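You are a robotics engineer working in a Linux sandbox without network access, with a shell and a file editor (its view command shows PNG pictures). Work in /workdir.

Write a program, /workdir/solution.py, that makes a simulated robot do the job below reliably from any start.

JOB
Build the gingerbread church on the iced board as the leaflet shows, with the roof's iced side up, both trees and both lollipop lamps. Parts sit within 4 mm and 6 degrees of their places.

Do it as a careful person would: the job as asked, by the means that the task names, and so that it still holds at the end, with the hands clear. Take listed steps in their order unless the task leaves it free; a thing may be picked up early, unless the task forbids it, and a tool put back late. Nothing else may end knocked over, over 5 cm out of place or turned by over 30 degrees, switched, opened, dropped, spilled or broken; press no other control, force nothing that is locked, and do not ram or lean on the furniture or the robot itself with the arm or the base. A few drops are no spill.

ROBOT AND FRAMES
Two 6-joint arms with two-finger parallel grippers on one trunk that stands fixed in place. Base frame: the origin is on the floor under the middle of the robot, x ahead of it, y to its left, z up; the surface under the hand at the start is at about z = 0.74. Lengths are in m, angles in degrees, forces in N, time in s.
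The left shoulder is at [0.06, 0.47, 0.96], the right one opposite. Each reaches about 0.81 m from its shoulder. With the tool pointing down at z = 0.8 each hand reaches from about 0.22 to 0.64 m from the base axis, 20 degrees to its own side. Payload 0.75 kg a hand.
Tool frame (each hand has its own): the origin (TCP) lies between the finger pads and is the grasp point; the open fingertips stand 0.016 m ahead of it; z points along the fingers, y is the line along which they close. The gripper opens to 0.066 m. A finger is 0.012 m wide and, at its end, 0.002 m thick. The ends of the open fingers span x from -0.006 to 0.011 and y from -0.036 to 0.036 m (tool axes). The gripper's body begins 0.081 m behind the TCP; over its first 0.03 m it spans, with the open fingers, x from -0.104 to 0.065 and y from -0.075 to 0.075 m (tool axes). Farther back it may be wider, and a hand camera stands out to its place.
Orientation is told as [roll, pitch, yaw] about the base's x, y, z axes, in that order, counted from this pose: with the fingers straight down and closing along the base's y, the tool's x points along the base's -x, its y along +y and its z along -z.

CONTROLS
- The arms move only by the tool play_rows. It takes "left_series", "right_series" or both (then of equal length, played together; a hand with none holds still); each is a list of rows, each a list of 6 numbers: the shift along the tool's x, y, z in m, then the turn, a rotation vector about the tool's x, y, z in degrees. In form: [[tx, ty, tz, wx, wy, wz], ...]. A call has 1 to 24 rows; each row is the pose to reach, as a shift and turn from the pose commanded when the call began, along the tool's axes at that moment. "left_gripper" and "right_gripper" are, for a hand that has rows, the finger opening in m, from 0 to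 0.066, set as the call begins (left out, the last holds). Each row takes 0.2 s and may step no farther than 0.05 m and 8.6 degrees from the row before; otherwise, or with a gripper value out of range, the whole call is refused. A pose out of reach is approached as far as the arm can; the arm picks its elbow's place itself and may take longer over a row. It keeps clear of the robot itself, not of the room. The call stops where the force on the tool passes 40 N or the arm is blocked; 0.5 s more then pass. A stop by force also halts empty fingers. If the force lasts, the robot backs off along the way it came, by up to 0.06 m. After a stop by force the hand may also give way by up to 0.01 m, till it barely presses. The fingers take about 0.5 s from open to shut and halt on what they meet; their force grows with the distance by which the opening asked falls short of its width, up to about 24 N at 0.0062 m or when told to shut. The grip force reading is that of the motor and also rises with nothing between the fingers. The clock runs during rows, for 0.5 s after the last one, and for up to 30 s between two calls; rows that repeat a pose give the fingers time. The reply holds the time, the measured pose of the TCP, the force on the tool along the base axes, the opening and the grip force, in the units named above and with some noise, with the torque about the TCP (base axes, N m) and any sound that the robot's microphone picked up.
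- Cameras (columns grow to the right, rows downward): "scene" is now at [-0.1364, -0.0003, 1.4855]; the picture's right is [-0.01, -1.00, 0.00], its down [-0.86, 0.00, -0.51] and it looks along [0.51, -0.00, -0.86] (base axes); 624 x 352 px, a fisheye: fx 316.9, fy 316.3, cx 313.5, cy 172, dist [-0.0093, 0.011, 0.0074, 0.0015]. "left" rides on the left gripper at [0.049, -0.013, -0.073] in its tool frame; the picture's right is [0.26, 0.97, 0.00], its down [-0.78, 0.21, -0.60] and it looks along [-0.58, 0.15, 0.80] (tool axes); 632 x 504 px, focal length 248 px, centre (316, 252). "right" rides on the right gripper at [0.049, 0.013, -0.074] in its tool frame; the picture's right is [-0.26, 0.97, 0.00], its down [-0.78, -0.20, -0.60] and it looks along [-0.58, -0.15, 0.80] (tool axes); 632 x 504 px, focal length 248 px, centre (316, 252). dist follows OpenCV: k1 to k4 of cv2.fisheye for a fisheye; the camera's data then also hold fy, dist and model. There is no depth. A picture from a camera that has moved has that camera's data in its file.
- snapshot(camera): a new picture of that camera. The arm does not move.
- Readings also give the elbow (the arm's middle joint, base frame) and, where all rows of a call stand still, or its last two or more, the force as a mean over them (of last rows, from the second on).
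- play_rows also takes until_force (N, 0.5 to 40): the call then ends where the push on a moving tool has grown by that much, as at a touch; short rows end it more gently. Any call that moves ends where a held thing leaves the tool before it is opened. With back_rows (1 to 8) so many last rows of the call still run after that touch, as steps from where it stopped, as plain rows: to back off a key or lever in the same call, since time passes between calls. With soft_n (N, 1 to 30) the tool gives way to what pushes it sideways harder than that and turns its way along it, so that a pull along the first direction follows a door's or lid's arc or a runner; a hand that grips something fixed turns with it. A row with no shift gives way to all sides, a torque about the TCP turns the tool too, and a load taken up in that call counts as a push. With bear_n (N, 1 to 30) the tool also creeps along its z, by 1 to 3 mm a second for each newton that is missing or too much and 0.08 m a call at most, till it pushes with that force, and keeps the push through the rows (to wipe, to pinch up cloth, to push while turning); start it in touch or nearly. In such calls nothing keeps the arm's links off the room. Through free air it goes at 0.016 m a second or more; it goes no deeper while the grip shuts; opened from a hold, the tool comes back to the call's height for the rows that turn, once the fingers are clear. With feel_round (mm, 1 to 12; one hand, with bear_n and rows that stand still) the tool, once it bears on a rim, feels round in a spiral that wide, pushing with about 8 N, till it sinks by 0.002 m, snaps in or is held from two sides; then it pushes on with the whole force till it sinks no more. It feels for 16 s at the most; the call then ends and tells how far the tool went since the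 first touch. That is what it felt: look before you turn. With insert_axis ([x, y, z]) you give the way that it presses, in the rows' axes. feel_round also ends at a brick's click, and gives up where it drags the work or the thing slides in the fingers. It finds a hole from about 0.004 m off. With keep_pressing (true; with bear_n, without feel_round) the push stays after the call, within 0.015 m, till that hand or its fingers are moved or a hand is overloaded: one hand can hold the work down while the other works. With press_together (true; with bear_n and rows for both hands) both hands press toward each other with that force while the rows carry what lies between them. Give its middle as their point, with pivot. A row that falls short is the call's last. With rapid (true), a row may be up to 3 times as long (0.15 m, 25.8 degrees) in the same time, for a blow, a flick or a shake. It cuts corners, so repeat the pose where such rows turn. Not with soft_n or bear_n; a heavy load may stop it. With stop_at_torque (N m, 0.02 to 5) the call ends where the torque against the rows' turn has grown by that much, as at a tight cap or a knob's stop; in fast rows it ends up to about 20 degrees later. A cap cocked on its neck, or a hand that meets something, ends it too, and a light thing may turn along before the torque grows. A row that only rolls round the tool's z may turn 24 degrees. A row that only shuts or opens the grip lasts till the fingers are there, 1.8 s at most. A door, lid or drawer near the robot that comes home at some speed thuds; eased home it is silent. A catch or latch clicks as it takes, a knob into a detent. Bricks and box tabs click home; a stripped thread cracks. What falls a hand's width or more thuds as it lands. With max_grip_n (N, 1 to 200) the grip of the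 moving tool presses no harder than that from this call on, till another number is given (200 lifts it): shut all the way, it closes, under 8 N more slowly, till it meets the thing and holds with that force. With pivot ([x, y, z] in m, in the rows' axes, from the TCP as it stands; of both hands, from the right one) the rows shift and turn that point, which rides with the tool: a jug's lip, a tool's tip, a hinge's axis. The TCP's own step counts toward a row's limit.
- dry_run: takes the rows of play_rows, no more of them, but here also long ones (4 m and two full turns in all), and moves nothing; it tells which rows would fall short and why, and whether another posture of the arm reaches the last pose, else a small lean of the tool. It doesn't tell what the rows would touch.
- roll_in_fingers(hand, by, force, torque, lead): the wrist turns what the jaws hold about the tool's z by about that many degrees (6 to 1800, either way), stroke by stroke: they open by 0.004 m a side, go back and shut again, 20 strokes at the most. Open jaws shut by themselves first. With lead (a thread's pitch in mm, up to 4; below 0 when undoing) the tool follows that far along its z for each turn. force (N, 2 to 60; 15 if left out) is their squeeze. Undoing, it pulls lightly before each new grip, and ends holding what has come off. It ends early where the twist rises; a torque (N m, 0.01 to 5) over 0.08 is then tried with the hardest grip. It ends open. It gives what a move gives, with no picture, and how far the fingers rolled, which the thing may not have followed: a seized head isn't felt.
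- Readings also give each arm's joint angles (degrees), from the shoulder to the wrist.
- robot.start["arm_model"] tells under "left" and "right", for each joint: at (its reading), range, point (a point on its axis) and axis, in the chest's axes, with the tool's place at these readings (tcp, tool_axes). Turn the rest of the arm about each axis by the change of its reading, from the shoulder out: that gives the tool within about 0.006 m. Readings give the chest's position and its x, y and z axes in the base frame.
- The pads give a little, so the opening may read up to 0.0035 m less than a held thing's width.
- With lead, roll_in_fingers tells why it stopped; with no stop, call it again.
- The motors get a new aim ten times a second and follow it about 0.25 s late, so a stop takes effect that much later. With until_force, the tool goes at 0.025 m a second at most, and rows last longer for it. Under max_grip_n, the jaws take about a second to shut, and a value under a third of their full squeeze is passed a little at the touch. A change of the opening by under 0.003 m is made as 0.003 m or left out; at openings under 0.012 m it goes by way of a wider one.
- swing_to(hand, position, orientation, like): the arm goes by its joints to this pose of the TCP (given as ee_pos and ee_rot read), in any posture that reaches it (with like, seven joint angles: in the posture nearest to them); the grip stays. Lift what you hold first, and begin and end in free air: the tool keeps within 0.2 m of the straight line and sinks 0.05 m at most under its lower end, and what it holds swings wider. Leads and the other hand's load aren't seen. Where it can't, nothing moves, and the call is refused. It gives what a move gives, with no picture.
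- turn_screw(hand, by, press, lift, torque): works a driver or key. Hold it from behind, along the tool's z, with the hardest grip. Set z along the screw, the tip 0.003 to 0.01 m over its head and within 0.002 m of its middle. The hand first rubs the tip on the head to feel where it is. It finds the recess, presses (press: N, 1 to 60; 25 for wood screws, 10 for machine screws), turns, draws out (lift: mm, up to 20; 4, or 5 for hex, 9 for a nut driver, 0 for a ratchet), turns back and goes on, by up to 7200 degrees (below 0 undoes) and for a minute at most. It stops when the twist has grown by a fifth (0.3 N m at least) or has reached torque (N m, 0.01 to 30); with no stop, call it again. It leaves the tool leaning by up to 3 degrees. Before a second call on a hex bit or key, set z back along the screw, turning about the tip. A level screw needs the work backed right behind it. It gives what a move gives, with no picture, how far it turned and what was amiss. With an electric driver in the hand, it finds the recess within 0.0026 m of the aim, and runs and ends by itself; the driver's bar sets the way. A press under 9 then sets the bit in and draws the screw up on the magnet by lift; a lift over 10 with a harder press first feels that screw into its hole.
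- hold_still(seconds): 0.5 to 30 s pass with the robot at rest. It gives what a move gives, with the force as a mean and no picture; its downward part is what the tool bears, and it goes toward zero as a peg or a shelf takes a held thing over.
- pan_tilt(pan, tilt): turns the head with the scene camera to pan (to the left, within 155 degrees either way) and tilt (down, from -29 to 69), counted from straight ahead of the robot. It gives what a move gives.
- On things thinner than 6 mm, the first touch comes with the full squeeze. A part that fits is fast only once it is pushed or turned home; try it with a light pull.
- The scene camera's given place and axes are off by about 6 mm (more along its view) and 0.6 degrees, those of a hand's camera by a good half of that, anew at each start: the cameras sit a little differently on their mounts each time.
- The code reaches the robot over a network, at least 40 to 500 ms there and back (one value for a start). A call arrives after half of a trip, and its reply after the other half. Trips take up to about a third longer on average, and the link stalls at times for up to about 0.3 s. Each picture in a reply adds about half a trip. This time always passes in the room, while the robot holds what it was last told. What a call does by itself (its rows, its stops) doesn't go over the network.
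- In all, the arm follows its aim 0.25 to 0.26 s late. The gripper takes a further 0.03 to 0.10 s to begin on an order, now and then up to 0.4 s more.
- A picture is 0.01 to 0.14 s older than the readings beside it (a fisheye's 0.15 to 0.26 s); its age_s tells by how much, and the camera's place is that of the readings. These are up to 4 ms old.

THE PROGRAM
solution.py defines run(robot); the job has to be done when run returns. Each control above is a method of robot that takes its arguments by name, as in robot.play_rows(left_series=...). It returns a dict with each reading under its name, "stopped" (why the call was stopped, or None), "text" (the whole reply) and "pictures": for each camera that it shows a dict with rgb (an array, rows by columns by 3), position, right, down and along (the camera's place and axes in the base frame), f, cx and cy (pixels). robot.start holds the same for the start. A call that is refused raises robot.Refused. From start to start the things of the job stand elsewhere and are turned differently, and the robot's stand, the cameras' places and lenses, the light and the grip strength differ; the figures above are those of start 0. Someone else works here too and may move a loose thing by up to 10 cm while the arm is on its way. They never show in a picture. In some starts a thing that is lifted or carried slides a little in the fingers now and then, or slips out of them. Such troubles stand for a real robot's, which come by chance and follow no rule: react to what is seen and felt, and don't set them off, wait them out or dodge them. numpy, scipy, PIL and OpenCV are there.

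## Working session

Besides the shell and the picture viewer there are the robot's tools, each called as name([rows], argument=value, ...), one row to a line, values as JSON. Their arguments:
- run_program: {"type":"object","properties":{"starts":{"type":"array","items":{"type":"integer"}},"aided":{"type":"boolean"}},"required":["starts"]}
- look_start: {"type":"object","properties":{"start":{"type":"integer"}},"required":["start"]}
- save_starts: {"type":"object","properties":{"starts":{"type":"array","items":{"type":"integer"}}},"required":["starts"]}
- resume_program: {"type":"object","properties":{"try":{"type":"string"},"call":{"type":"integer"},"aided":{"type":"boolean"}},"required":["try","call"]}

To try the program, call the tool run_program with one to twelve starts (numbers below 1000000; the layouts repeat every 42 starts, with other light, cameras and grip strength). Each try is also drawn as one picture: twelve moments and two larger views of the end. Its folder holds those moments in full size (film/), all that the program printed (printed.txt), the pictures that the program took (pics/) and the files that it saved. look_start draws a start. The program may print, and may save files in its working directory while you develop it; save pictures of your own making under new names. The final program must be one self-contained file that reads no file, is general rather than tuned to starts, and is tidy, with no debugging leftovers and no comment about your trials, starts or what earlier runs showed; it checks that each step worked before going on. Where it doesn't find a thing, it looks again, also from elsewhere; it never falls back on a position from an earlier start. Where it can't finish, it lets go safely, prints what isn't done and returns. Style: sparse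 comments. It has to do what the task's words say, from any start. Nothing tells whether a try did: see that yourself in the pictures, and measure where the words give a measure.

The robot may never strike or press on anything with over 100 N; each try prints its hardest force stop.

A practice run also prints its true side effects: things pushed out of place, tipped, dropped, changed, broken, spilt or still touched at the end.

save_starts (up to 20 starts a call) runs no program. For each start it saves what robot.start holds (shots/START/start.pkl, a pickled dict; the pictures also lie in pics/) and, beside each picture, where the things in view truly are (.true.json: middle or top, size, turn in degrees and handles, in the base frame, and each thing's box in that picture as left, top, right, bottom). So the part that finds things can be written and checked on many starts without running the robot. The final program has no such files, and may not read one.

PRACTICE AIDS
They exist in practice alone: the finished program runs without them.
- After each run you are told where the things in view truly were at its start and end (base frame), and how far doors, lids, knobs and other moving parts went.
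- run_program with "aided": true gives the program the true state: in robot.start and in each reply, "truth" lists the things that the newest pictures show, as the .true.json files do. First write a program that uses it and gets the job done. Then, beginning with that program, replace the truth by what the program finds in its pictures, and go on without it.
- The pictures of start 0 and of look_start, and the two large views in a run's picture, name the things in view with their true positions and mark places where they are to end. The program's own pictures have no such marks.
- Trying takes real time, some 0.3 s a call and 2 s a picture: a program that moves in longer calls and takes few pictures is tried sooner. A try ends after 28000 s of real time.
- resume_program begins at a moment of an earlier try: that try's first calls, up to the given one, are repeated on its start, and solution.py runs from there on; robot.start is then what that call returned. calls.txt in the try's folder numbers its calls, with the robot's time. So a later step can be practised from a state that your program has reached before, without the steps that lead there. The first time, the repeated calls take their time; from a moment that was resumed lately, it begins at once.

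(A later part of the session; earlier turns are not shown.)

```bash
cd /workdir && cat src/f_hand.py src/g_routes.py src/i_plan.py
```

```text
# ---------------------------------------------------------------- one arm

class Hand:
    """An arm with its calibration, its friction model and the pose last commanded."""

    RESIDUAL = spread(0.06, 0.35)
    WIDE, THIN = 66, 5

    def __init__(self, world, side, reply):
        self.world, self.side = world, side
        self.joints = Joints(world, side)
        self.tool = Body(world, 'tool', self.joints, EYE, self.RESIDUAL)
        self.mount = inv(read_tool(reply, side)) @ read_camera(reply['pictures'][side])
        self.camera = Body(world, 'camera', self.tool, self.mount, spread(0.5, (3, 3, 5)))
        self.joints.q = self.command = inverse(side, read_tool(reply, side))[0]
        self.held, self.width, self.opening, self.force, self.adrift = None, 0, self.WIDE, 0, False
        # Per joint, how far the command leads it: a constant, dry friction, sag by weight, friction by weight.
        self.lead = np.array([[0] * 6, [0.33, 0.03, 0.22, 0.1, 0.12, 0.28], [0, 1.35, 1.15, 5.5, 3.3, 2], [0, 0.78, 0.2, 1.5, 0.5, 0]]).T * DEG
        self.lead_P = np.array([np.diag((0.15 * row + [0.05 * DEG, 0.05 * DEG, 0, 0]) ** 2) for row in self.lead])
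        world.hands.append(self)

    @property
    def q(self):
        return self.joints.q + self.joints.local

    def read(self, tool):
        travel = apart(forward(self.side, self.joints.q), tool)
        self.joints.q = inverse(self.side, tool)[0]
        self.world.fade(self.tool, np.exp(-(travel[0] / 150 + travel[1] / 40)), self.RESIDUAL)

    def empty(self, width):
        """Whether the shut fingers' readings rule out a thing this wide between them."""
        return self.force < 1.5 if width < self.THIN else self.opening < max(width - 6.5, 0.5)

    def solve(self, T):
        return inverse(self.side, T @ inv(self.tool.local))

    def arm(self, q):
        return list(zip((UPPER_ARM_SHAPE, FOREARM_SHAPE), links(self.side, q)[1:]))

    def placed(self):
        return self.arm(self.q) + gripper(self.tool.pose, self.opening)

    def skin(self, q, opening=None, loaded=True):
        frames = links(self.side, q)
        parts = [(UPPER_ARM_SHAPE.skin[5:], frames[1]), (FOREARM_SHAPE.skin, frames[2]),
                 (gripper_skin(round(opening or self.opening)), frames[5] @ self.tool.local)]
        if self.held and loaded:
            parts.append((self.held.shape.skin, frames[5] @ self.tool.local @ self.held.local))
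        return np.concatenate([placed_skin(*p) for p in parts])

    def lead_terms(self, q, direction):
        load = weight_torques(self.side, q)
        return np.c_[np.ones(6), direction, load, direction * np.abs(load)]

    def learn(self, direction, travel):
        """Updates the friction model of the joints that have just slid to a stop."""
        self.lead_P[:, 0, 0] += (0.01 * DEG) ** 2
        for j in np.nonzero(direction * travel > 0.3 * DEG)[0]:
            h, P = self.lead_terms(self.joints.q, direction)[j], self.lead_P[j]
            gain = P @ h / (h @ P @ h + (0.2 * DEG) ** 2)
            self.lead[j] += gain * np.clip(self.command[j] - self.joints.q[j] - h @ self.lead[j], -0.4 * DEG, 0.4 * DEG)
            P -= np.outer(gain, h @ P)


def eased(count):
    """Progress from 0 to 1 in steps of at most 1 / count, slower at both ends."""
    steps = np.r_[0.3, 0.65, np.ones(max(0, int(np.ceil(count - 2.05)))), 0.65, 0.3, 0.15] if count > 1 else np.array([0.6, 0.4])
    return np.cumsum(steps) / steps.sum()


def between(A, B, t):
    return pose(A[:3, :3] @ expm(t * logm(inv(A) @ B))[:3, :3], A[:3, 3] + t * (B[:3, 3] - A[:3, 3]))


class Motion:
    """Plays joint paths as rows and keeps the readings."""

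    def __init__(self, robot):
        self.robot, self.world, self.reply = robot, World(), robot.start
        self.hands = [Hand(self.world, side, robot.start) for side in SIDES]

    def other(self, hand):
        return self.hands[hand is self.hands[0]]

    def note(self, reply):
        self.reply = reply
        for hand in self.hands:
            hand.read(read_tool(reply, hand.side))
            hand.opening, hand.force = reply[hand.side + '_opening'] / MM, reply[hand.side + '_gripper_force']

    def anchor(self, hand, q):
        """An absolute move, after which the commanded pose is known."""
        hand.command, hand.adrift = q + dot(hand.lead_terms(q, np.zeros(6)), hand.lead), True
        T = forward(hand.side, hand.command)
        angles = Rotation.from_matrix((T @ DOWN)[:3, :3]).as_euler('xyz', degrees=True)
        like = np.insert(q * READING_SIGN[hand.side] / DEG, 2, 0)
        with contextlib.suppress(self.robot.Refused):
            self.note(self.robot.swing_to(hand=hand.side, position=T[:3, 3].tolist(), orientation=angles.tolist(), like=like.tolist()))
            hand.adrift = bool(self.reply['stopped'])

    def play(self, hand, commands, opening=None, **options):
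        if opening is not None:
            options[hand.side + '_gripper'] = float(opening * MM)
        for k in range(0, len(commands), 24):
            chunk, origin = commands[k:k + 24], inv(forward(hand.side, hand.command))
            twists = [logm(origin @ forward(hand.side, q)) for q in chunk]
            rows = [np.r_[t[3:], t[:3] / DEG].tolist() for t in twists]
            try:
                self.note(self.robot.play_rows(**{hand.side + '_series': rows}, **options))
                trouble = self.reply['stopped'] or ('out of reach' if 'out of reach' in self.reply['text'] else None)
            except self.robot.Refused as refusal:
                trouble = str(refusal)
            if trouble:
                self.anchor(hand, hand.joints.q)
                raise Failed('the %s arm stopped: %s' % (hand.side, trouble))
            hand.command = chunk[-1]

    def follow(self, hand, path, hold=1, **options):
        """Plays true joint angles, leading each joint by its sag and by its drag the way it is going."""
        path = np.array([hand.q, *path]) - hand.joints.local
        direction, commands, turning = np.zeros(6), [], path[0].copy()
        for k in range(1, len(path)):
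            ahead = path[min(k + 1, len(path) - 1)] - path[k - 1]
            new = np.where(np.abs(ahead) > 0.02 * DEG, np.sign(ahead), direction)
            turning, direction = np.where(new != direction, path[k - 1], turning), new
            commands.append(path[k] + dot(hand.lead_terms(path[k], direction), hand.lead))
        self.play(hand, commands + commands[-1:] * hold, **options)
        hand.learn(direction, hand.joints.q - turning)

    def joint_path(self, hand, corners, pace):
        path = []
        for a, b in zip([hand.q] + corners, corners):
            poses = [forward(hand.side, a + t * (b - a)) for t in np.linspace(0, 1, 7)]
            mm, degrees = 6 * np.max([apart(A, B) for A, B in zip(poses, poses[1:])], axis=0)
            path += [a + t * (b - a) for t in eased(max(mm / pace, max(degrees, np.abs(b - a).max() / DEG) / 7))]
        return path

    def line_path(self, hand, A, B, pace):
        mm, degrees = apart(A, B)
        path, margin = hand.solve(np.array([between(A, B, t) for t in eased(max(mm / pace, degrees / 4))]))
        if margin.min() < -5 or np.abs(np.diff([hand.q, *path], axis=0)).max() > 25 * DEG:
            raise Failed('a straight move is out of reach')
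        return list(path)

    def line(self, hand, T, pace=12, **options):
        self.follow(hand, self.line_path(hand, hand.tool.pose, T, pace), **options)

    def sink(self, hand, mm):
        """Goes on straight down with the lead unchanged, which is steadier than a new move."""
        self.play(hand, list(hand.command - hand.q + self.line_path(hand, hand.tool.pose, shift(z=-mm) @ hand.tool.pose, 2)))

    def grip(self, hand, opening, rows=2, **options):
        self.play(hand, [hand.command] * rows, opening, **options)


# ---------------------------------------------------------------- getting about

PLATFORM = Shape().box((500, 1400, 130), BLACK, shift(-45, 0, 705), step=900).done()
MAST = Shape().box((300, 400, 900), BLACK, shift(-180, 0, 800), step=900).done()
ARM_BASE = Shape().box((210, 210, 90), BLACK, shift(z=-135), step=900).box((110, 110, 70), BLACK, shift(z=-45), step=900).done()
TABLE_TOP = Shape().box((1000, 1800, 60), WOOD, shift(600, 0, 680), step=900).done()
LEAFLET = Shape().box((60, 520, 340), WHITE, shift(110, -220, -8) @ turn('y', 15) @ shift(30), step=900).done()
UNSEEN = Shape().box((400, 1400, 90), WOOD, shift(400, 0, 740), step=900).done()


class Routes(Motion):
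    """Moves through free air around everything that is known."""

    def __init__(self, robot):
        super().__init__(robot)
        self.rng = np.random.default_rng(0)
        self.leaflet_anchor, self.surveyed = None, False

    def home(self, hand):
        return inverse(hand.side, shift(370, 450 if hand.side == 'left' else -450, 1070) @ DOWN)[0]

    def obstacles(self, without=(), arms=(), extra=()):
        placed = self.world.placed(without) + [(PLATFORM, EYE), (MAST, EYE), (TABLE_TOP, EYE), *extra]
        placed += [(ARM_BASE, moved(EYE, SHOULDER[side])) for side in SIDES] + [s for hand in arms for s in hand.placed()]
        if self.leaflet_anchor is not None:
            placed.append((LEAFLET, self.leaflet_anchor))
        return Obstacles(placed + ([] if self.surveyed else [(UNSEEN, EYE)]))

    def route(self, hand, goal, margin):
        """Corners of a joint-space path; it may come as close as its two ends are only near them."""
        obstacles = self.obstacles([hand.held], [self.other(hand)])
        ends = [hand.q, goal]
        end_poses = [forward(hand.side, q) for q in ends]
        end_room = [obstacles.clearance(hand.skin(q), reach=margin) for q in ends]
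        if end_room[1] < 0:
            return None

        def free(q):
            T = forward(hand.side, q)
            need = min(margin, *(room - 1.5 + 0.12 * max(sum(apart(T, E)) - 15, 0) for E, room in zip(end_poses, end_room)))
            return obstacles.clearance(hand.skin(q), reach=margin) >= need - 0.01

        @functools.cache
        def passable(i, j):
            a, b = nodes[i], nodes[j]
            count = int(np.abs(b - a) @ [0.55, 0.55, 0.4, 0.25, 0.25, 0.12] / (16 * MM)) + 2
            return all(free(a + t * (b - a)) for t in self.rng.permutation(np.arange(1, count + 1) / count))

        vias = [moved(T @ shift(z=-back), [0, 0, up * MM] + inward * MM * unit(SHOULDER[hand.side] - T[:3, 3]))
                for T in end_poses for back, up, inward in ((0, 45, 0), (45, 0, 0), (30, 110, 30), (0, 200, 70), (110, 30, 30))]
        qs, margins = inverse(hand.side, np.array(vias))
        raised = [np.r_[a[0], a[1] - up * DEG, a[2], b[3:]] for a in ends for up, b in ((10, a), (30, ends[0]), (30, ends[1]))]
        nodes = ends + list(qs[margins > 0]) + raised + [self.home(hand)]
        for _ in range(3):
            Q = np.array(nodes) * [1, 1, 1, 0.5, 0.6, 0.35]
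            lengths = norm(Q[:, None] - Q) + 0.12
            while True:
                before = shortest_path(lengths, indices=0, return_predecessors=True)[1]
                chain = [1]
                while before[chain[0]] >= 0:
                    chain.insert(0, int(before[chain[0]]))
                bad = next((edge for edge in zip(chain, chain[1:]) if not passable(*edge)), None)
                if not bad:
                    break
                lengths[bad] = lengths[bad[::-1]] = 0
            if len(chain) > 1:
                return [nodes[k] for k in chain[1:]]
            mixes = [nodes[a] + (nodes[b] - nodes[a]) * self.rng.random(6) - [0, 0.3, 0, 0, 0, 0] * self.rng.random(6)
                     for a, b in self.rng.integers(len(nodes), size=(24, 2))]
            nearby = [end + self.rng.normal(0, 9 * DEG, 6) for _ in range(12) for end in ends]
            for samples in (mixes, nearby):
                nodes += [q for q in np.clip(samples, LOWEST, HIGHEST) if free(q)][:8]
        return None

    def travel(self, hand, goal, opening=None):
        """Moves to true joint angles if there is a free way."""
        present, hand.opening = hand.opening, opening or hand.opening
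        corners = self.route(hand, goal, 22) or self.route(hand, goal, 10)
        hand.opening = present
        if corners:
            self.follow(hand, self.joint_path(hand, corners, 30 if hand.held else 42), opening=opening)
            if hand.adrift or apart(forward(hand.side, goal), forward(hand.side, hand.q))[0] > 8:
                self.anchor(hand, goal - hand.joints.local)
        return bool(corners)

    def go(self, hand, T, opening=None):
        goal, margin = hand.solve(T)
        if margin < -3 or not self.travel(hand, goal, opening):
            raise Failed('no free way for the %s arm' % hand.side)

    def park(self, hand):
        """Sends the arm home; the other one makes way first if it has to."""
        if np.abs(hand.q - self.home(hand)).max() > 4 * DEG and not self.travel(hand, self.home(hand)):
            self.travel(self.other(hand), self.home(self.other(hand)))
            self.go(hand, forward(hand.side, self.home(hand)))


# ---------------------------------------------------------------- grasps and hand-overs

SPINS = [turn('z', a) for a in range(0, 360, 15)]
SYMMETRIES = {'roof panel': [EYE], 'cap': SPINS[::6], 'spire': SPINS, 'lollipop': SPINS,
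              'candy cane': SPINS + [S @ turn('x', 180) for S in SPINS]}
# Where round things may be held: height on the axis, width, cost.
BARRELS = {'lollipop': [(58, 17.8, 0), (40, 4.1, 0.8), (28, 4.1, 0.8), (18, 4.1, 1), (9, 4.1, 2)],
           'spire': [(74, 17, 0), (55, 22.5, 0.6), (40, 28.4, 0.6), (25, 34.3, 0.6), (7, 39.2, 0.5)],
           'candy cane': [(z, 11.8, z / 40) for z in (0, 15, 30, 45)]}
# Where plates may be held by their edges: x, z, width.
EDGES = {'gable': [(53.3, 46, 19.3)], 'nave wall': [(64.3, 25, 11.2)], 'lower tree half': [(0, 5, 51.8)],
         'upper tree half': [(0, 5, 51.8)], 'lower tower wall': [(0, 72, 32.6), (28.8, 72, 10.2)],
         'upper tower wall': [(0, 53, 32.6), (28.8, 53, 10.2)], 'cross': [(0, 23.5, 27.6), (0, 10, 8.2), (0, 33, 8.2)]}
PAD = np.array([(x, 0, z) for x in (-1, 3, 7) for z in (-6, -1, 4, 9, 14)]) * MM
BACK_OFF, ROOM_TO_GRASP, ROOM_TO_LET_GO = 45, 16, 9


def symmetries(kind):
    return np.array(SYMMETRIES.get(kind, SPINS[::12]))


def face_grasps(shape, sides):
    run, pitch = np.arange(-110, 110), min(10, shape.radius / MM / 6)
    for tilt, offset in itertools.product(range(-120, 121, 15), np.arange(-7, 8) * pitch):
        start = moved(EYE, shape.middle) @ turn('y', tilt) @ DOWN @ shift(offset)
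        inside = shape.distance(apply(start, np.outer(run, [0, 0, MM]))) < 0
        for depth, side in itertools.product((-6, 3, 12) if inside.any() else (), sides):
            G = start @ shift(z=run[inside.argmax()] + depth) @ side @ shift(-3)
            cover = np.mean(shape.distance(apply(G, PAD)) < 0)
            if cover > 0.45:
                yield G, 6, 6 * (1 - cover) ** 2 + abs(G[0, 3]) / (50 * MM) + abs(tilt) / 150
< truncated lines 287-304 >
..., (-20, 0, 20), SPINS[::12]):
        yield turn('z', spin) @ shift(0, 23.3, 9) @ turn('y', tilt) @ DOWN @ side @ shift(-3, 0, -12.5), 6, 2


@functools.cache
def grasps(kind):
    """Tool poses in the part's frame, the widths held, and costs."""
    shape = SHAPES[kind]
    found = (round_grasps(kind) if kind in BARRELS else cap_grasps() if kind == 'cap' else
             [*face_grasps(shape, SPINS[::12] if kind == 'roof panel' else [EYE]), *edge_grasps(kind)])
    found = [(G, width, cost) for G, width, cost in found if shape.clearance(gripper_skin(round(width) + 2), G, 3) > -0.3]
    if kind in BARRELS:
        found = [(G, width, cost) for G, width, cost in found for skin in [gripper_skin(opened(kind, width, ROOM_TO_LET_GO))]
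                 if all(shape.clearance(skin, G @ shift(z=-back), 3) > 2 for back in (10, 20, 30, 40))]
    return [np.array(column) for column in zip(*found)]


def gripper_balls(G, widths):
    """A rough hull of the gripper at each grasp: centres and radii."""
    balls = np.array([(x, e * y, z, r) for x, y, z, r in ((3, 3, 8, 4), (2, 5, -8, 9), (0, 14, -45, 20), (0, 52, -92, 24))
                      for e in (1, -1)] + [(0, 0, -110, 36), (-70, 0, -115, 30), (46, 0, -86, 17), (0, 0, -170, 34)], float)
    centres = balls[:, :3] + widths[:, None, None] / 2 * np.outer(np.r_[[1, -1] * 3, [0] * 6], [0, 1, 0])
    return (centres @ G[:, :3, :3].transpose(0, 2, 1) + G[:, None, :3, 3] / MM).astype(np.float32), balls[:, 3]


def pair_costs(kind, G, widths, H, other_widths):
    """For each grasp G and each grasp H: a cost of holding both at once, and which symmetry H takes for it."""
    (A, radii), stride = gripper_balls(G, widths), 3 if kind in BARRELS else 1
    S = symmetries(kind)[::stride]
    room = np.full((len(S), len(G), len(H)), 40, np.float32)
    for s, turned in enumerate(S):
        B = gripper_balls(turned @ H, other_widths)[0]
        for a, b in itertools.product(range(len(radii)), repeat=2):
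            squares = dot(A[:, a], A[:, a])[:, None] + dot(B[:, b], B[:, b]) - 2 * A[:, a] @ B[:, b].T
            np.minimum(room[s], np.sqrt(np.abs(squares)) - radii[a] - radii[b], out=room[s])
    # Fingers that point at each other from left and right suit the two arms best.
    cosine = np.einsum('ai,sbi->sab', G[:, :3, 2], (S[:, None] @ H)[..., :3, 2])
    costs = np.where(room > 7, 3 + 16 / np.maximum(room, 7) + 1.5 * np.abs(cosine + 0.3), np.inf)
    return costs.min(0).astype(np.float32), (stride * costs.argmin(0)).astype(np.int8)


@functools.cache
def all_pair_costs(kind):
    return pair_costs(kind, *grasps(kind)[:2], *grasps(kind)[:2])


def reach_cost(hand, ways):
    """Of a series of tool poses (first axis) that the arm is to pass in straight lines."""
    q, margin = hand.solve(ways)
    margin = np.where(np.abs(q - q[0]).max((0, -1)) < 50 * DEG, margin.min(0), -1)
    return np.where(margin > 2, (np.maximum(22 - margin, 0) / 12) ** 2, np.inf)


def opened(kind, width, room):
    """The opening around a width; a finger that goes into a slot has little room."""
    in_slot = kind.endswith(('wall', 'gable')) and width > 6
    return min(round(width) + (min(room, 5) if in_slot else room), Hand.WIDE)


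class Stage:
    """The ways to hold a part where it is picked up or set down; clearance is checked only on demand."""

    def __init__(self, hands, poses, extras, G, widths, openings, lift, obstacles, graze=0.8):
        self.hands, self.poses, self.widths, self.openings = hands, poses, widths, openings
        self.obstacles, self.graze = obstacles, graze
        T = poses[:, None] @ G
        self.ways = np.array([T, T @ shift(z=-15), T @ shift(z=-BACK_OFF), *(shift(z=lift * t) @ T for t in (0.15, 0.5, 1))])
        self.options = np.array([[reach_cost(hand, ways) for ways in self.ways.swapaxes(0, 1)] for hand in hands]) + extras
        self.costs, self.chosen = self.options.min(1), {}

    def check(self, h, g):
        hand, options = self.hands[h], self.options[h, :, g]
        order = np.argsort(options)[:np.isfinite(options).sum()]
        centres, radii = gripper_balls(self.ways[0, order, g], np.full(len(order), self.openings[g]))
        room = self.obstacles.distance(centres.reshape(-1, 3) * MM, 36 * MM).reshape(-1, len(radii)) / MM
        self.costs[h, g], self.chosen[h, g] = np.inf, None
        for s in order[(room > 0.7 * radii).all(1)][:12]:
            least = 7
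            for k, q in enumerate(hand.solve(self.ways[:, s, g])[0]):
                skin = hand.skin(q, self.openings[g] if k < 3 else self.widths[g], loaded=False)
                least = min(least, self.obstacles.clearance(skin, reach=7))
                cost = options[s] + (7 - least) ** 2 / 15 + 8 * max(0.8 - least, 0)
                if least < -self.graze or cost > self.costs[h, g] - 0.2:
                    break
            else:
                self.costs[h, g], self.chosen[h, g] = cost, self.poses[s]

    def settle(self, rest):
        """Checks the cheapest holds, given the cost of the rest of the way, until the best one is sure."""
        while True:
            h, g = np.unravel_index((self.costs + rest).argmin(), self.costs.shape)
            if (self.costs + rest)[h, g] == np.inf:
                return None
            if (h, g) in self.chosen:
                return h, g
            self.check(h, g)


class Planner(Sight):
    """Chooses the chain of grasps that takes a part to its place."""

    def meeting(self, kind, giver, G, width, H, other_width, obstacles):
        """A pose of the part in which the other hand can take it by H."""
        taker = self.other(giver)
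        for (A, a), (B, b) in itertools.permutations(((G, width), (H, other_width))):
            holding, coming = Obstacles(gripper(A, a)), gripper_skin(opened(kind, b, ROOM_TO_GRASP))
            if any(holding.clearance(coming, B @ shift(z=-back), 12) < 3.5 + back / 6 for back in (0, 20, BACK_OFF)):
                return None
        T = np.tile(EYE, (2500, 1, 1))
        T[:, :3, :3] = Rotation.from_quat(self.rng.standard_normal((len(T), 4))).as_matrix()
        T[:, :3, 3] = self.rng.uniform([0.3, -0.12, 0.9], [0.42, 0.12, 1.08], (len(T), 3))
        cost = 6 * T[:, 2, 3] + sum(reach_cost(hand, np.array([T @ K, T @ K @ shift(z=-BACK_OFF)]))
                                    for hand, K in ((giver, G), (taker, H)))
        for k in np.argsort(cost)[:min(25, np.isfinite(cost).sum())]:
            postures = [(hand, hand.solve(T[k] @ np.array([K, K @ shift(z=-BACK_OFF)]))[0]) for hand, K in ((giver, G), (taker, H))]
            skins = [np.concatenate([hand.skin(q, Hand.WIDE, False) for q in qs]) for hand, qs in postures]
            arms = [Obstacles([link for q in qs for link in hand.arm(q)]) for hand, qs in postures]
            if all(o.clearance(skin) > 22 for o, skin in zip([obstacles] * 3 + arms, [placed_skin(SHAPES[kind].skin, T[k])] + skins + skins[::-1])):
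                return T[k]
        return None

    def picking(self, part, G, widths, costs, lift):
        upright = turn('z', np.arctan2(part.pose[2, 1], part.pose[2, 0]) / DEG * (part.kind in BARRELS))
        openings = [opened(part.kind, w, ROOM_TO_LET_GO) for w in widths]
        return Stage(self.hands, part.pose @ upright @ symmetries(part.kind), costs, G, widths, openings, lift,
                     self.obstacles([part]), 0.8 if part.parent else 2.8)

    def plan(self, part, goal):
        """Returns the holds (hand, grasp, width, the part's pose when taken) and the part's pose relative to its target."""
        kind, holder = part.kind, next((hand for hand in self.hands if hand.held is part), None)
        G, widths, costs = grasps(kind)
        costs = costs + min(goal.setbacks, 1.5) * np.random.default_rng(goal.setbacks).random(len(costs))
        pairs, turns = all_pair_costs(kind)
        if holder:
            row = pair_costs(kind, inv(part.local)[None], np.array([holder.width]), G, widths)
            G, widths, costs = np.r_[G, [inv(part.local)]], np.r_[widths, holder.width], np.r_[costs, 0]
            pairs, turns = np.pad(np.r_[pairs, row[0]], ((0, 0), (0, 1)), constant_values=np.inf), np.r_[turns, row[1]]
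        obstacles, S, target = self.obstacles([part]), symmetries(kind), self.board.pose @ goal.target()
        openings = [opened(kind, w, ROOM_TO_LET_GO) for w in widths]
        releases = np.array([R @ turned for R, _ in goal.releases for turned in S])
        place = Stage(self.hands, target @ releases, np.repeat([c for _, c in goal.releases], len(S))[:, None] + 2 * costs, G,
                      widths, openings, goal.hover, obstacles)
        pick = self.picking(part, G, widths, 0.7 * costs, 40)
        if holder:
            first = self.hands.index(holder), len(G) - 1
            pick.costs[:] = np.inf
            pick.costs[first], pick.chosen[first] = 0, part.pose
        pairs, meetings = np.array([pairs + 0.7 * costs] * 2, np.float32), {}
        for _ in range(150):
            chain = cheapest_chain(pick, pairs, place)
            if not chain:
                break
            steps = [(h, a, b) for (h, a), (_, b) in zip(chain, chain[1:])]
            for h, a, b in set(steps) - set(meetings):
                meetings[h, a, b] = self.meeting(kind, self.hands[h], G[a], widths[a], S[turns[a, b]] @ G[b], widths[b], obstacles)
                if meetings[h, a, b] is None:
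                    alike = [(norm(G[:, :3, 3] - G[k, :3, 3]) < 11 * MM) & (norm(G[:, :3, :3] - G[k, :3, :3]).max(1) < 0.1)
                             for k in (a, b)]
                    pairs[h] += 0.4 * np.outer(*alike)
                    pairs[h, a, b] = np.inf
            if all(meetings[step] is not None for step in steps):
                (h, g), twist = chain[0], inv(part.pose) @ pick.chosen[chain[0]]
                holds = [(self.hands[h], twist @ G[g], widths[g], part.pose)]
                for h, a, b in steps:
                    at, twist = meetings[h, a, b] @ inv(twist), twist @ S[turns[a, b]]
                    holds.append((self.hands[1 - h], twist @ G[b], widths[b], at))
                return holds, inv(target) @ place.chosen[chain[-1]] @ inv(twist)
        raise Failed('no way to carry the ' + kind)


def cheapest_chain(pick, pairs, place):
    """The (hand, grasp) pairs from picking to placing, with at most three hand-overs."""
    def spread_out(costs, matrices):
        stages = [costs]
        for _ in range(3):
            stages.append(np.array([(c[c < np.inf, None] + m[c < np.inf]).min(0, initial=np.inf)
                                    for c, m in zip(stages[-1], matrices)])[::-1])
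        return np.array(stages)

    while True:
        arrivals = spread_out(pick.costs.astype(np.float32), pairs)
        last = place.settle(arrivals.min(0))
        if not last:
            return None
        chain = [last]
        for before in arrivals[:arrivals[:, last[0], last[1]].argmin()][::-1]:
            h, g = 1 - chain[0][0], chain[0][1]
            chain.insert(0, (h, (before[h] + pairs[h, :, g]).argmin()))
        if chain[0] in pick.chosen:
            return chain
        pick.check(*chain[0])
        pick.settle(spread_out(place.costs.astype(np.float32), pairs[::-1].transpose(0, 2, 1)).min(0))


# ---------------------------------------------------------------- the leaflet

class Goal:
    """A place on the board. `gates` are the heights (top, bottom) above the release between which the way is tight."""

    def __init__(self, kind, at, gates, supports=(), releases=((EYE, 0),)):
        self.kind, self.at, self.gates, self.supports, self.releases = kind, at, gates, supports, releases
        self.hover, self.part, self.setbacks = gates[0][0] + 13, None, 0
        self.play, self.nudges, self.askew = (5, 8, 0.7) if kind == 'lollipop' else (0.8, 3, 0.9)
        self.lag = 1.8 if supports and kind != 'cross' else 3

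    def ahead(self, height):
        """The gates that a part at this height has not yet passed."""
        return [(top, bottom) for top, bottom in self.gates if height > bottom - 3.5 or not bottom]

    def miss(self, at=None):
        """How far the part is from its place, as a share of what is allowed."""
        off, middle = inv(self.at if at is None else at) @ self.part.local, self.part.shape.middle
        degrees = np.arccos(min(off[2, 2], 1)) / DEG if self.kind in BARRELS else apart(off, EYE)[1]
        return max(norm(apply(off, middle) - middle) / (4 * MM), degrees / 6)

    def crooked(self):
        """Whether the part stands off in a way that putting it in anew would mend."""
        return self.miss() > self.askew and all(g.part for g in self.supports) and self.miss(self.target()) > 0.5

    def target(self, lift=0):
        """The place on the board, shifted and turned to suit where the supports really stand."""
        rows, offsets = [[0, 0, 2 * MM]], [0]
        for support in self.supports:
            point = apply(inv(support.at), self.at[:3, 3] + [0, 0, lift * MM]) * [1, 0, 1]
            nominal = apply(support.at, point)
            x, y, _ = nominal - self.at[:3, 3]
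            rows += [[1, 0, -y], [0, 1, x]]
            offsets += list(apply(support.part.local, point) - nominal)[:2]
        x, y, yaw = np.linalg.lstsq(np.array(rows), np.array(offsets))[0]
        return pose((turn('z', yaw / DEG) @ self.at)[:3, :3], self.at[:3, 3] + [x, y, 0])


def leaflet():
    across, tower, nave = turn('z', 90), shift(TOWER_U, AXIS_V), shift(NAVE_U, AXIS_V)
    gables = [Goal('gable', shift(u, AXIS_V) @ across, [(8, 0)]) for u in GABLE_U]
    naves = [Goal('nave wall', nave @ shift(y=v), [(76, 68), (41, 33), (0, 0)], gables) for v in (40, -40)]
    lower = [Goal('lower tower wall', tower @ shift(u) @ across, [(8, 0)]) for u in (20, -20)]
    upper = [Goal('upper tower wall', tower @ shift(y=v), [(125, 125), (62, 62), (0, 0)], lower) for v in (20, -20)]
    roof = [Goal('roof panel', nave @ turn('z', a) @ shift(0, -54.3, 57.6) @ turn('x', -45) @ shift(y=-2.93), [(7, 0)], gables,
                 [(shift(0, 2.93, 0.5) @ turn('x', tilt) @ shift(y=-2.93), tilt / 5) for tilt in (1, 5, 9, 12, 15, 18)])
            for a in (180, 0)]
    cap = Goal('cap', tower @ shift(z=125.4), [(6, 0)], lower + upper)
    cane = Goal('candy cane', nave @ shift(z=117.3) @ turn('y', 90), [(4, 0)], gables,
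                [(shift(-rise), rise / 4) for rise in (0, 2, 4)])
    spire = Goal('spire', tower @ shift(z=130.7), [(8, 0)], [cap])
    cross = Goal('cross', tower @ shift(z=211.5), [(9, 0)], [spire], [(shift(z=3.5), 0)])
    trunks = [Goal('lower tree half', shift(u, FRONT_V), [(8, 0)]) for u in TREE_U]
    lamps = [Goal('lollipop', shift(u, FRONT_V), [(9, 0)], releases=[(shift(z=4.2), 0)]) for u in LAMP_U[::-1]]
    crowns = [Goal('upper tree half', trunk.at @ across, [(42, 42), (14, 0)], [trunk], [(shift(z=20), 0)]) for trunk in trunks]
    return [*gables, *naves, *lower, *upper, *roof, cap, cane, spire, cross, *trunks, *crowns, *lamps]
```

```bash
cd /workdir && cat src/h_sight.py src/e_world.py
```

```text
# ---------------------------------------------------------------- finding things

RACKS = {
    'left tray': [(kind, shift(x, y)) for kind, x, ys in (('nave wall', 0, (0, 66)), ('gable', 0, (134, 200)),
                                                          ('roof panel', -170, (134, 200))) for y in ys]
                 + [('candy cane', shift(-170, 66, 13) @ turn('y', 90))],
    'right tray': [(tier + kind, shift(x, -y)) for kind, x in ((' tower wall', 0), (' tree half', -115))
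                   for tier, y in zip(('lower', 'lower', 'upper', 'upper'), RACK_PITCH)]
                  + [('cross', shift(-230, -185, 12) @ turn('z', 90))],
}
LOOSE = ('cap', 'spire', 'lollipop', 'lollipop')
RESTS = {'cap': [EYE], 'spire': [EYE, turn('y', 99)], 'lollipop': [turn('y', 83), EYE],
         'candy cane': [turn('y', 90)]}
PLATE_RESTS = [turn('x', 90), turn('x', -90), EYE]
TELLTALE = {'spire': WAFFLE, 'lollipop': YELLOW, 'cross': YELLOW, 'candy cane': RED, 'lower tree half': GREEN,
            'upper tree half': GREEN}


def template(items):
    return (np.concatenate([apply(T, SHAPES[kind].core[:24]) for kind, T in items]),
            np.concatenate([SHAPES[kind].core_hue[:24] for kind, _ in items]))


def board_template():
    icing = np.stack(np.meshgrid(np.linspace(-124, 124, 13), np.linspace(-92, 92, 10), [0]), -1).reshape(-1, 3) * MM
    beads = SHAPES['board'].balls[1::2, :3]
    icing = icing[norm(icing[:, None] - beads).min(1) > 13 * MM]
    return np.r_[icing, beads], np.r_[np.full(len(icing), BLUE), np.full(len(beads), WHITE)]


class Sight(Routes):
    """Takes pictures, picks viewpoints and searches for things."""

    def __init__(self, robot):
        super().__init__(robot)
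        world = self.world
        self.neck = Body(world, 'neck', None, EYE, spread(0, 0))
        self.head = Body(world, 'camera', self.neck, EYE, spread(0.6, (5, 5, 9)))
        self.board, *self.trays = (Body(world, kind, None, EYE, spread(0, 0)) for kind in ('board', *RACKS))
        self.parts = [Body(world, kind, tray, T, spread((0.5, 0.2, 5 if kind == 'cross' else 0.4), (0.7, 0.3, 0.3)))
                      for tray in self.trays for kind, T in RACKS[tray.kind]]
        self.parts += [Body(world, kind, None, EYE, spread(0, 0)) for kind in LOOSE]
        self.things = [self.board, *self.trays, *self.parts]
        for b in self.things:
            b.known = False
        self.gains = {}
        self.lens = {side: Picture(robot.start['pictures'][side], np.ones(3)) for side in SIDES}

    def picture(self, name, camera):
        data = self.robot.snapshot(camera=name)['pictures'][name]
        if name == 'scene':
            self.neck.local = read_camera(data)
        else:
            hand = self.hands[SIDES.index(name)]
            hand.read(read_camera(data) @ inv(hand.mount))
        if name not in self.gains:
            self.gains[name] = Picture(data, np.ones(3)).balance(camera.pose)
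        return Picture(data, self.gains[name])

    def look(self, hand, suspects=()):
        """Takes a picture and fits what is near; the suspects may have slid or been pushed."""
        picture, eye = self.picture(hand.side, hand.camera), hand.camera.pose[:3, 3]
        saved = self.world.save()
        self.world.absorb(picture, hand.camera, [b for b in self.things if b in suspects or norm(b.middle - eye) < 380 * MM])
        if not self.surveyed and self.world.agreement() < World.GOOD - 0.05:
            self.world.load(saved)
            return None
        for body in suspects:
            if body.seen > 25 and body.fit < World.GOOD:
                if body.parent in [h.tool for h in self.hands]:
                    self.world.refit(picture, hand.camera, body, spread((1.5, 7, 1.5), (4, 0.5, 4)), body.parent.pose)
                else:
                    sigma = spread(3, 4) if body in self.parts else level(3, 8)
                    self.world.refit(picture, hand.camera, body, sigma, moved(EYE, body.middle))
        for body in self.things:
            if body.seen > 40:
                body.strikes = 0 if body.fit > World.GOOD else body.strikes + (body.fit < World.FAIR)
        return picture

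    def find_big(self, picture, body):
        """Searches the head camera's picture for the board or a tray with what stands in its racks."""
        standing = [(b.kind, b.local) for b in self.parts if b.parent is body]
        if body is self.board:
            points = [np.concatenate(column) for column in zip(board_template(), *[template([item]) for item in standing])]
            T, spans = shift(450, 50, 750), (250, 400, 180)
        else:
            points, T, spans = template(standing), shift(500, 300 if body is self.trays[0] else -100, 748), (220, 330, 36)
        for steps, blur in (((12, 12, 9), 3), ((4, 4, 3), 1.5), ((1.5, 1.5, 1), 1)):
            score, T = picture.sweep(self.head.pose, *points, T, spans, steps, blur)
            spans = 1.5 * np.array(steps)
        if body is self.board:
            score, T = max((picture.sweep(self.head.pose, *points, T @ turn('z', a), (8, 8, 3), (2, 2, 1), 1) for a in (0, 180)),
                           key=lambda found: found[0])
        if score < 0.25:
            return False
        self.world.attach(body, None, T, level(2.5, 14))
        for b in self.parts:
            b.known |= b.parent is body
        return True

    def hunt(self, body, picture, camera):
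        """Tries resting poses at each unexplained patch of the body's colour. Returns whether one fitted."""
        world, shape, eye = self.world, body.shape, camera.pose
        hue, body.known = TELLTALE.get(body.kind, BROWN), False
        count, labels, stats, _ = cv2.connectedComponentsWithStats((picture.hue_map(hue, 1) > 0.6).astype(np.uint8))
        scenery, guesses = world.scenery(eye), []
        for k in 1 + np.argsort(-stats[1:, 4])[:30]:
            if stats[k, 4] < 12:
                break
            rays = picture.rays(eye, self.rng.permutation(np.argwhere(labels == k)[:, ::-1])[:300])
            rays = rays[np.isin(scenery.hue[scenery.cast(rays)[1]], (ANY, WOOD, BLUE, WHITE))]
            if len(rays) < max(10, min(stats[k, 4], 300) / 4) or rays[:, 2].mean() > -0.2:
                continue
            for rest in RESTS.get(body.kind, PLATE_RESTS):
                anchor = apply(rest, shape.core[shape.core_hue == hue].mean(0))
                height = TABLE + 5 * MM + anchor[2] - apply(rest, shape.corners)[:, 2].min()
                spot = eye[:3, 3] + rays.mean(0) * (height - eye[2, 3]) / rays[:, 2].mean()
                if 0.15 < spot[0] < 0.75 and abs(spot[1]) < 0.85 and norm(spot - eye[:3, 3]) < 0.45:
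                    points, step = apply(rest, shape.core) - anchor, 1 + shape.radius / MM / 20
                    score, T = picture.sweep(eye, points, shape.core_hue, moved(EYE, spot), (4 * step, 4 * step, 180), (step, step, 4), 1)
                    guesses.append((score, T @ moved(rest, -anchor)))
        saved, best = world.save(), (0, None, 0)
        others = [b for b in self.parts if b.known]
        for score, T in sorted(guesses, key=lambda guess: -guess[0])[:4]:
            if score < 0.45:
                break
            for sigma in (spread((4, 4, 12), 4), spread((2, 2, 5), 2.5)):
                world.attach(body, None, T, sigma, moved(EYE, apply(T, shape.middle)))
                world.update(picture, camera, [body], guess=world.coarse_step(picture, camera, [body]))
                T = body.pose
            evidence, core = (body.fit - 0.5) * body.seen, apply(T, shape.core)
            if body.fit > 0.58 and evidence > max(best[0], 8) and picture.shows(picture.pixels(eye, core)).all():
                if all(np.mean(b.shape.distance(apply(inv(b.pose), core)) < MM) < 0.1 for b in others):
                    best = evidence, world.save(), body.fit
            world.load(saved)
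        if best[1]:
            body.fit = best[2]
            world.load(best[1])
            world.loosen(body, spread(3, 3), moved(EYE, body.middle))
        return body.known

    def viewpoints(self, hand, focus, distances, count, extra=(), elevations=(8, 70), room=15):
        """Free postures whose camera has the focus before or between the open fingers."""
        azimuth, elevation, roll, aim, distance = self.rng.uniform(*zip((0, 360), elevations, (0, 360), (4, 32), distances), (3000, 5)).T
        sight = Rotation.from_euler('ZYZ', np.c_[azimuth, 90 + elevation, roll], degrees=True)
        poses = np.tile(EYE, (len(aim), 1, 1))
        poses[:, :3, :3] = (sight * Rotation.from_rotvec(np.outer(aim, [0, DEG, 0]))).as_matrix()
        poses[:, :3, 3] = focus - sight.apply(np.outer(distance, [0, 0, MM])) - poses[:, :3, :3] @ hand.camera.local[:3, 3]
        qs, margins = hand.solve(poses)
        obstacles = self.obstacles(arms=[self.other(hand)], extra=extra)
        free = (q for q in qs[margins > 5][:400] if obstacles.clearance(hand.skin(q, Hand.WIDE), reach=room + 1) > room)
        return list(itertools.islice(free, count))

    def best_views(self, hand, bodies, error, candidates):
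        """Sorts postures by the variance that a picture of the bodies would leave in `error` (rows over the state)."""
        world, present, ranked = self.world, hand.joints.q, []
        G = np.concatenate([world.jacobian(b) for b in bodies])
        prior, cross = G @ world.P @ G.T, error @ world.P @ G.T
        for q in candidates:
            hand.joints.q = q - hand.joints.local
            found = world.outlines(self.lens[hand.side], hand.camera, bodies, 0)
            wobble = np.tile(adjoint(hand.camera.pose) * spread(0.15, 0.6), (len(bodies), 1))
            H = np.zeros_like(prior)
            for b, o in found.items():
                k = slice(6 * bodies.index(b), 6 * bodies.index(b) + 6)
                H[k, k] = (o.jacobian.T * o.trust * np.where(o.faint, 0.1, 0.7)) @ o.jacobian
            noise = wobble @ wobble.T + block_diag(*[sight_error(b, hand.camera.pose) for b in bodies])
            gain = np.linalg.solve(np.eye(len(H)) + H @ (prior + noise), H)
            left = np.trace(error @ world.P @ error.T - cross @ gain @ cross.T)
            ranked.append(np.sqrt(max(left, 0)) * (1 + 0.05 * norm(hand.joints.q - present)))
        hand.joints.q = present
        return [candidates[k] for k in np.argsort(ranked)]

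    def watch(self, hand, focus, bodies, error, distances=(140, 270), suspects=(), **limits):
        """Takes a picture from the most telling viewpoint that the arm can get to."""
        for q in self.best_views(hand, bodies, error, self.viewpoints(hand, focus, distances, 24, **limits))[:4]:
            if self.travel(hand, q, Hand.WIDE):
                return self.look(hand, suspects)
        return None

    def error_rows(self, body, others, frame, levers):
        """Rows over the state: the body's error against the others, in mm, at a frame with these levers for turns."""
        J = self.world.jacobian(body) - np.mean([self.world.jacobian(b) for b in others], axis=0)
        return np.r_[levers, np.ones(3) / MM][:, None] * (adjoint(inv(frame)) @ J)

    def uncertainty(self, error):
        return np.sqrt(np.trace(error @ self.world.P @ error.T))


# ---------------------------------------------------------------- the estimate of where everything is

def spread(degrees, mm):
    return np.r_[np.ones(3) * degrees * DEG, np.ones(3) * mm * MM]


def level(degrees, mm, tilt=0.05, height=0.1):
    """The spread of a thing that rests on a level top."""
    return spread((tilt, tilt, degrees), (mm, mm, height))


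def sight_error(body, eye):
    """The covariance that one picture leaves at best: little across the line of sight, more along it."""
    ray, radius, A = body.middle - eye[:3, 3], body.shape.radius, adjoint(moved(EYE, body.middle))
    depth, along = 0.2 * MM * min(norm(ray) / radius, 6), np.outer(unit(ray), unit(ray))
    tilt = depth / max(radius, 50 * MM)
    return A @ (block_diag(tilt ** 2 * (np.eye(3) - along), depth ** 2 * along) + np.diag(spread(0.08, 0.12) ** 2)) @ A.T


class Body:
    """Something with a pose relative to its parent, and six places in the world's covariance."""

    def __init__(self, world, kind, parent, local, sigma, shape=None):
        self.kind, self.parent, self.local, self.shape = kind, parent, local, shape or SHAPES.get(kind)
        self.slot = slice(6 * len(world.bodies), 6 * len(world.bodies) + 6)
        self.known, self.fit, self.seen, self.strikes = True, 0.0, 0, 0
        world.bodies.append(self)
        world.P = np.pad(world.P, (0, 6))
        world.loosen(self, sigma)

    @property
    def pose(self):
        return self.parent.pose @ self.local if self.parent else self.local

    @property
    def middle(self):
        return apply(self.pose, self.shape.middle)

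    def twists(self):
        return adjoint(self.pose)

    def nudged(self, local, step):
        return local @ expm(step)


class Joints(Body):
    """The tool pose as read, corrected by an offset per joint (kept in `local`)."""

    def __init__(self, world, side):
        super().__init__(world, 'joints', None, np.zeros(6), np.repeat([0.9, 3.5], 3) * DEG)
        self.side, self.q = side, np.zeros(6)

    @property
    def pose(self):
        return forward(self.side, self.q + self.local)

    def twists(self):
        return joint_twists(self.side, self.q + self.local)

    def nudged(self, local, step):
        return local + step


class World:
    """A Kalman filter over all poses, updated by fitting the shapes' edges to pictures."""

    FAIR, GOOD = 0.35, 0.5

    def __init__(self):
        self.bodies, self.hands, self.P = [], [], np.zeros((0, 0))

    def loosen(self, body, sigma, frame=None):
        """Adds a spread, given in the body's own axes or in those of the pose `frame`."""
        A = np.diag(sigma) if frame is None else adjoint(inv(body.pose) @ frame) * sigma
        self.P[body.slot, body.slot] += A @ A.T

    def save(self):
        return self.P.copy(), [(b.parent, b.local, b.known) for b in self.bodies]

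    def load(self, saved):
        self.P = saved[0].copy()
        for b, state in zip(self.bodies, saved[1]):
            b.parent, b.local, b.known = state

    def attach(self, body, parent, T, sigma, frame=None):
        """Forgets what was known of the body and puts it at the pose T."""
        body.parent, body.local, body.known = parent, inv(parent.pose) @ T if parent else T, True
        self.P[body.slot], self.P[:, body.slot] = 0, 0
        self.loosen(body, sigma, frame)

    def fade(self, body, keep, sigma):
        body.local = expm(keep * logm(body.local))
        self.P[body.slot] *= keep
        self.P[:, body.slot] *= keep
        self.loosen(body, sigma * np.sqrt(1 - keep ** 2))

    def jacobian(self, body):
        J = np.zeros((6, len(self.P)))
        while body:
            J[:, body.slot], body = body.twists(), body.parent
        return J

    def covariance(self, body, seen_from):
        """Of the body's pose relative to another body, in its own axes."""
        J = adjoint(inv(body.pose)) @ (self.jacobian(body) - self.jacobian(seen_from))
        return J @ self.P @ J.T

    def placed(self, without=()):
        return [(b.shape, b.pose) for b in self.bodies if b.shape and b.known and b not in without]

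    def scenery(self, eye):
        robot = [(s, T) for hand in self.hands for s, T in hand.placed() if s is not PALM_SHAPE or apart(T, eye)[0] > 120]
        return Scenery(self.placed() + robot, eye[:3, 3])

    def outlines(self, picture, camera, bodies, span):
        eye = camera.pose
        scenery = self.scenery(eye)
        found = {b: Outline(b.shape, b.pose, picture, eye, scenery) for b in bodies}
        found = {b: o for b, o in found.items() if len(o.hue) >= 10}
        for o in found.values() if span else ():
            o.search(picture, span)
        return found

    def doubt(self, body, camera, outline):
        """How far, in pixels, the outline may lie from where it is expected."""
        J = outline.jacobian @ (self.jacobian(body) - self.jacobian(camera))
        return np.percentile(np.sqrt(np.abs(dot(J @ self.P, J))), 90)

    def absorb(self, picture, camera, bodies):
        """Updates by the sure bodies first, then by the others, leaving out those that don't fit."""
        for b in self.bodies:
            b.fit, b.seen = 0.0, 0
        waiting = [b for b in bodies if b.known]
        while found := self.outlines(picture, camera, waiting, 0):
            sure, saved = [b for b, o in found.items() if self.doubt(b, camera, o) < 3.5], self.save()
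            group, least = (sure, self.FAIR) if sure else (list(found), self.GOOD - 0.05)
            guess = None if sure else self.coarse_step(picture, camera, group)
            while group:
                self.update(picture, camera, group, guess=guess)
                if all(b.fit > least for b in group):
                    break
                self.load(saved)
                group = [b for b in group if b.fit > least]
            waiting = [b for b in found if b not in (sure or group or found)]

    def agreement(self):
        """How well the last picture fitted as a whole."""
        return sum(b.fit * b.seen for b in self.bodies) / (sum(b.seen for b in self.bodies) + 10)

    def overlap(self, body, T, others):
        """How deep, in mm, the body at the pose T would be in the others."""
        pairs = [pair for b in others for pair in ((b, body, inv(b.pose) @ T), (body, b, inv(T) @ b.pose))]
        return -min((a.shape.clearance(b.shape.skin, at, 1) for a, b, at in pairs), default=0)

    def refit(self, picture, camera, body, sigma, frame):
        """Looks farther afield for a body that doesn't fit; keeps the result only if it is possible and clearly better."""
        saved, before = self.save(), (body.fit, body.seen)
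        others = [b for b in self.bodies if body.parent and body.parent in (b, b.parent) and b is not body and b.shape and b.known]
        limit = 1.6 + max(self.overlap(body, body.pose, others) - 1, 0)
        for scale in (0.4, 1, 2):
            self.loosen(body, scale * sigma, frame)
            self.update(picture, camera, [body], guess=self.coarse_step(picture, camera, [body]))
            better = body.fit > max(self.GOOD, before[0] + 0.12) and body.seen > 0.5 * before[1]
            if better and self.overlap(body, body.pose, others) < limit:
                return
            self.load(saved)
        body.fit, body.seen = before

    def update(self, picture, camera, bodies, spans=(7, 3), guess=None):
        """Fits the bodies' edges; `guess` is a first step for the whole state. Returns the outlines used."""
        before = [b.local for b in self.bodies]
        step, P, found = np.zeros(len(self.P)) if guess is None else guess, self.P, {}
        for span in spans:
            self.restore(before, step)
            found = self.outlines(picture, camera, bodies, span)
            if not found:
                break
            G = np.concatenate([self.jacobian(b) - self.jacobian(camera) for b in found])
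            prior, start = G @ self.P @ G.T, (G @ step).reshape(-1, 6)
            blocks = [slice(6 * k, 6 * k + 6) for k in range(len(found))]
            widths = []
            for (b, o), k in zip(found.items(), blocks):
                prior[k, k] += sight_error(b, camera.pose)
                widths.append(np.clip(1.5 * np.sqrt(dot(o.jacobian @ prior[k, k], o.jacobian)), 0.9, span / 2))
            twist = start
            for relax in (1, 1, 0.7, 0.5, 0.35, 0.2, 0) if span > 3 else (1, 0.5, 0, 0):
                H, g = np.zeros_like(prior), np.zeros(len(prior))
                for (b, o), k, width, t, t0 in zip(found.items(), blocks, widths, twist, start):
                    sigma = 0.9 + relax * (width - 0.9)
                    target, o.weight = o.match(o.jacobian @ (t - t0), sigma)
                    weighted = o.jacobian.T * (o.weight * o.trust / sigma ** 2)
                    H[k, k], g[k] = weighted @ o.jacobian, weighted @ (target + o.jacobian @ t0)
                gain = np.linalg.solve(np.eye(len(g)) + H @ prior, np.c_[g, H])
                twist = (prior @ gain[:, 0]).reshape(-1, 6)
            PG = self.P @ G.T
            step, P = PG @ gain[:, 0], self.P - PG @ gain[:, 1:] @ PG.T
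        self.restore(before, step)
        self.P = (P + P.T) / 2
        for b in bodies:
            b.fit, b.seen = (found[b].quality(), len(found[b].hue)) if b in found else (0.0, 0)
        return found

    def restore(self, locals_, step):
        for b, local in zip(self.bodies, locals_):
            b.local = b.nudged(local, step[b.slot])

    def coarse_step(self, picture, camera, bodies):
        """Draws states from the spread and homes in on those in which the outlines have their hues inside only."""
        found, rng = self.outlines(picture, camera, bodies, 0), np.random.default_rng(0)
        samples = [(b, o, k) for b, o in found.items() for k in np.nonzero(o.behind != o.hue)[0]]
        if len(samples) < 10:
            return None
        samples = [samples[k] for k in rng.choice(len(samples), 260, p=share([len(o.hue) ** -0.5 for _, o, _ in samples]))]
        X, normal, hue = (np.array([getattr(o, name)[k] for _, o, k in samples]) for name in ('X', 'normal', 'hue'))
        values, vectors = np.linalg.eigh(self.P)
        root = vectors * np.sqrt(np.maximum(values, 0))
        twists = {b: ((self.jacobian(b) - self.jacobian(camera)) @ root).T for b in found}
        moves = np.concatenate([np.cross(twists[b][:, :3], o.X[k]) + twists[b][:, 3:] for b, o, k in samples], axis=1)
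        modes = np.linalg.eigh(moves @ moves.T)[1][:, -min(6 * len(found), 9):].T
        moves, best = (modes @ moves).astype(np.float32), np.zeros((1, len(modes)))
        wide = int(np.clip(max(self.doubt(b, camera, o) for b, o in found.items()) / 5, 2.5, 6))
        for scale, blur, count in ((1.2, wide + 0.5, 700 * wide), (0.4, wide + 0.5, 400 * wide), (0.25, 2.5, 800),
                                   (0.15, 1.5, 600), (0.08, 1.5, 400), (0.05, 1, 300)):
            z = np.r_[best, best[rng.integers(len(best), size=count)] + scale * rng.standard_normal((count, len(modes)))]
            pixels, out = picture.pixels(camera.pose, X + (z @ moves).reshape(len(z), -1, 3)), (1 + 0.6 * blur) * normal
            score = picture.hue_at(pixels - out, hue, blur) - picture.hue_at(pixels + out, hue, blur)
            best = z[np.argsort(0.002 * dot(z, z) - score.mean(1))[:12]]
        return root @ (best[0] @ modes)
```

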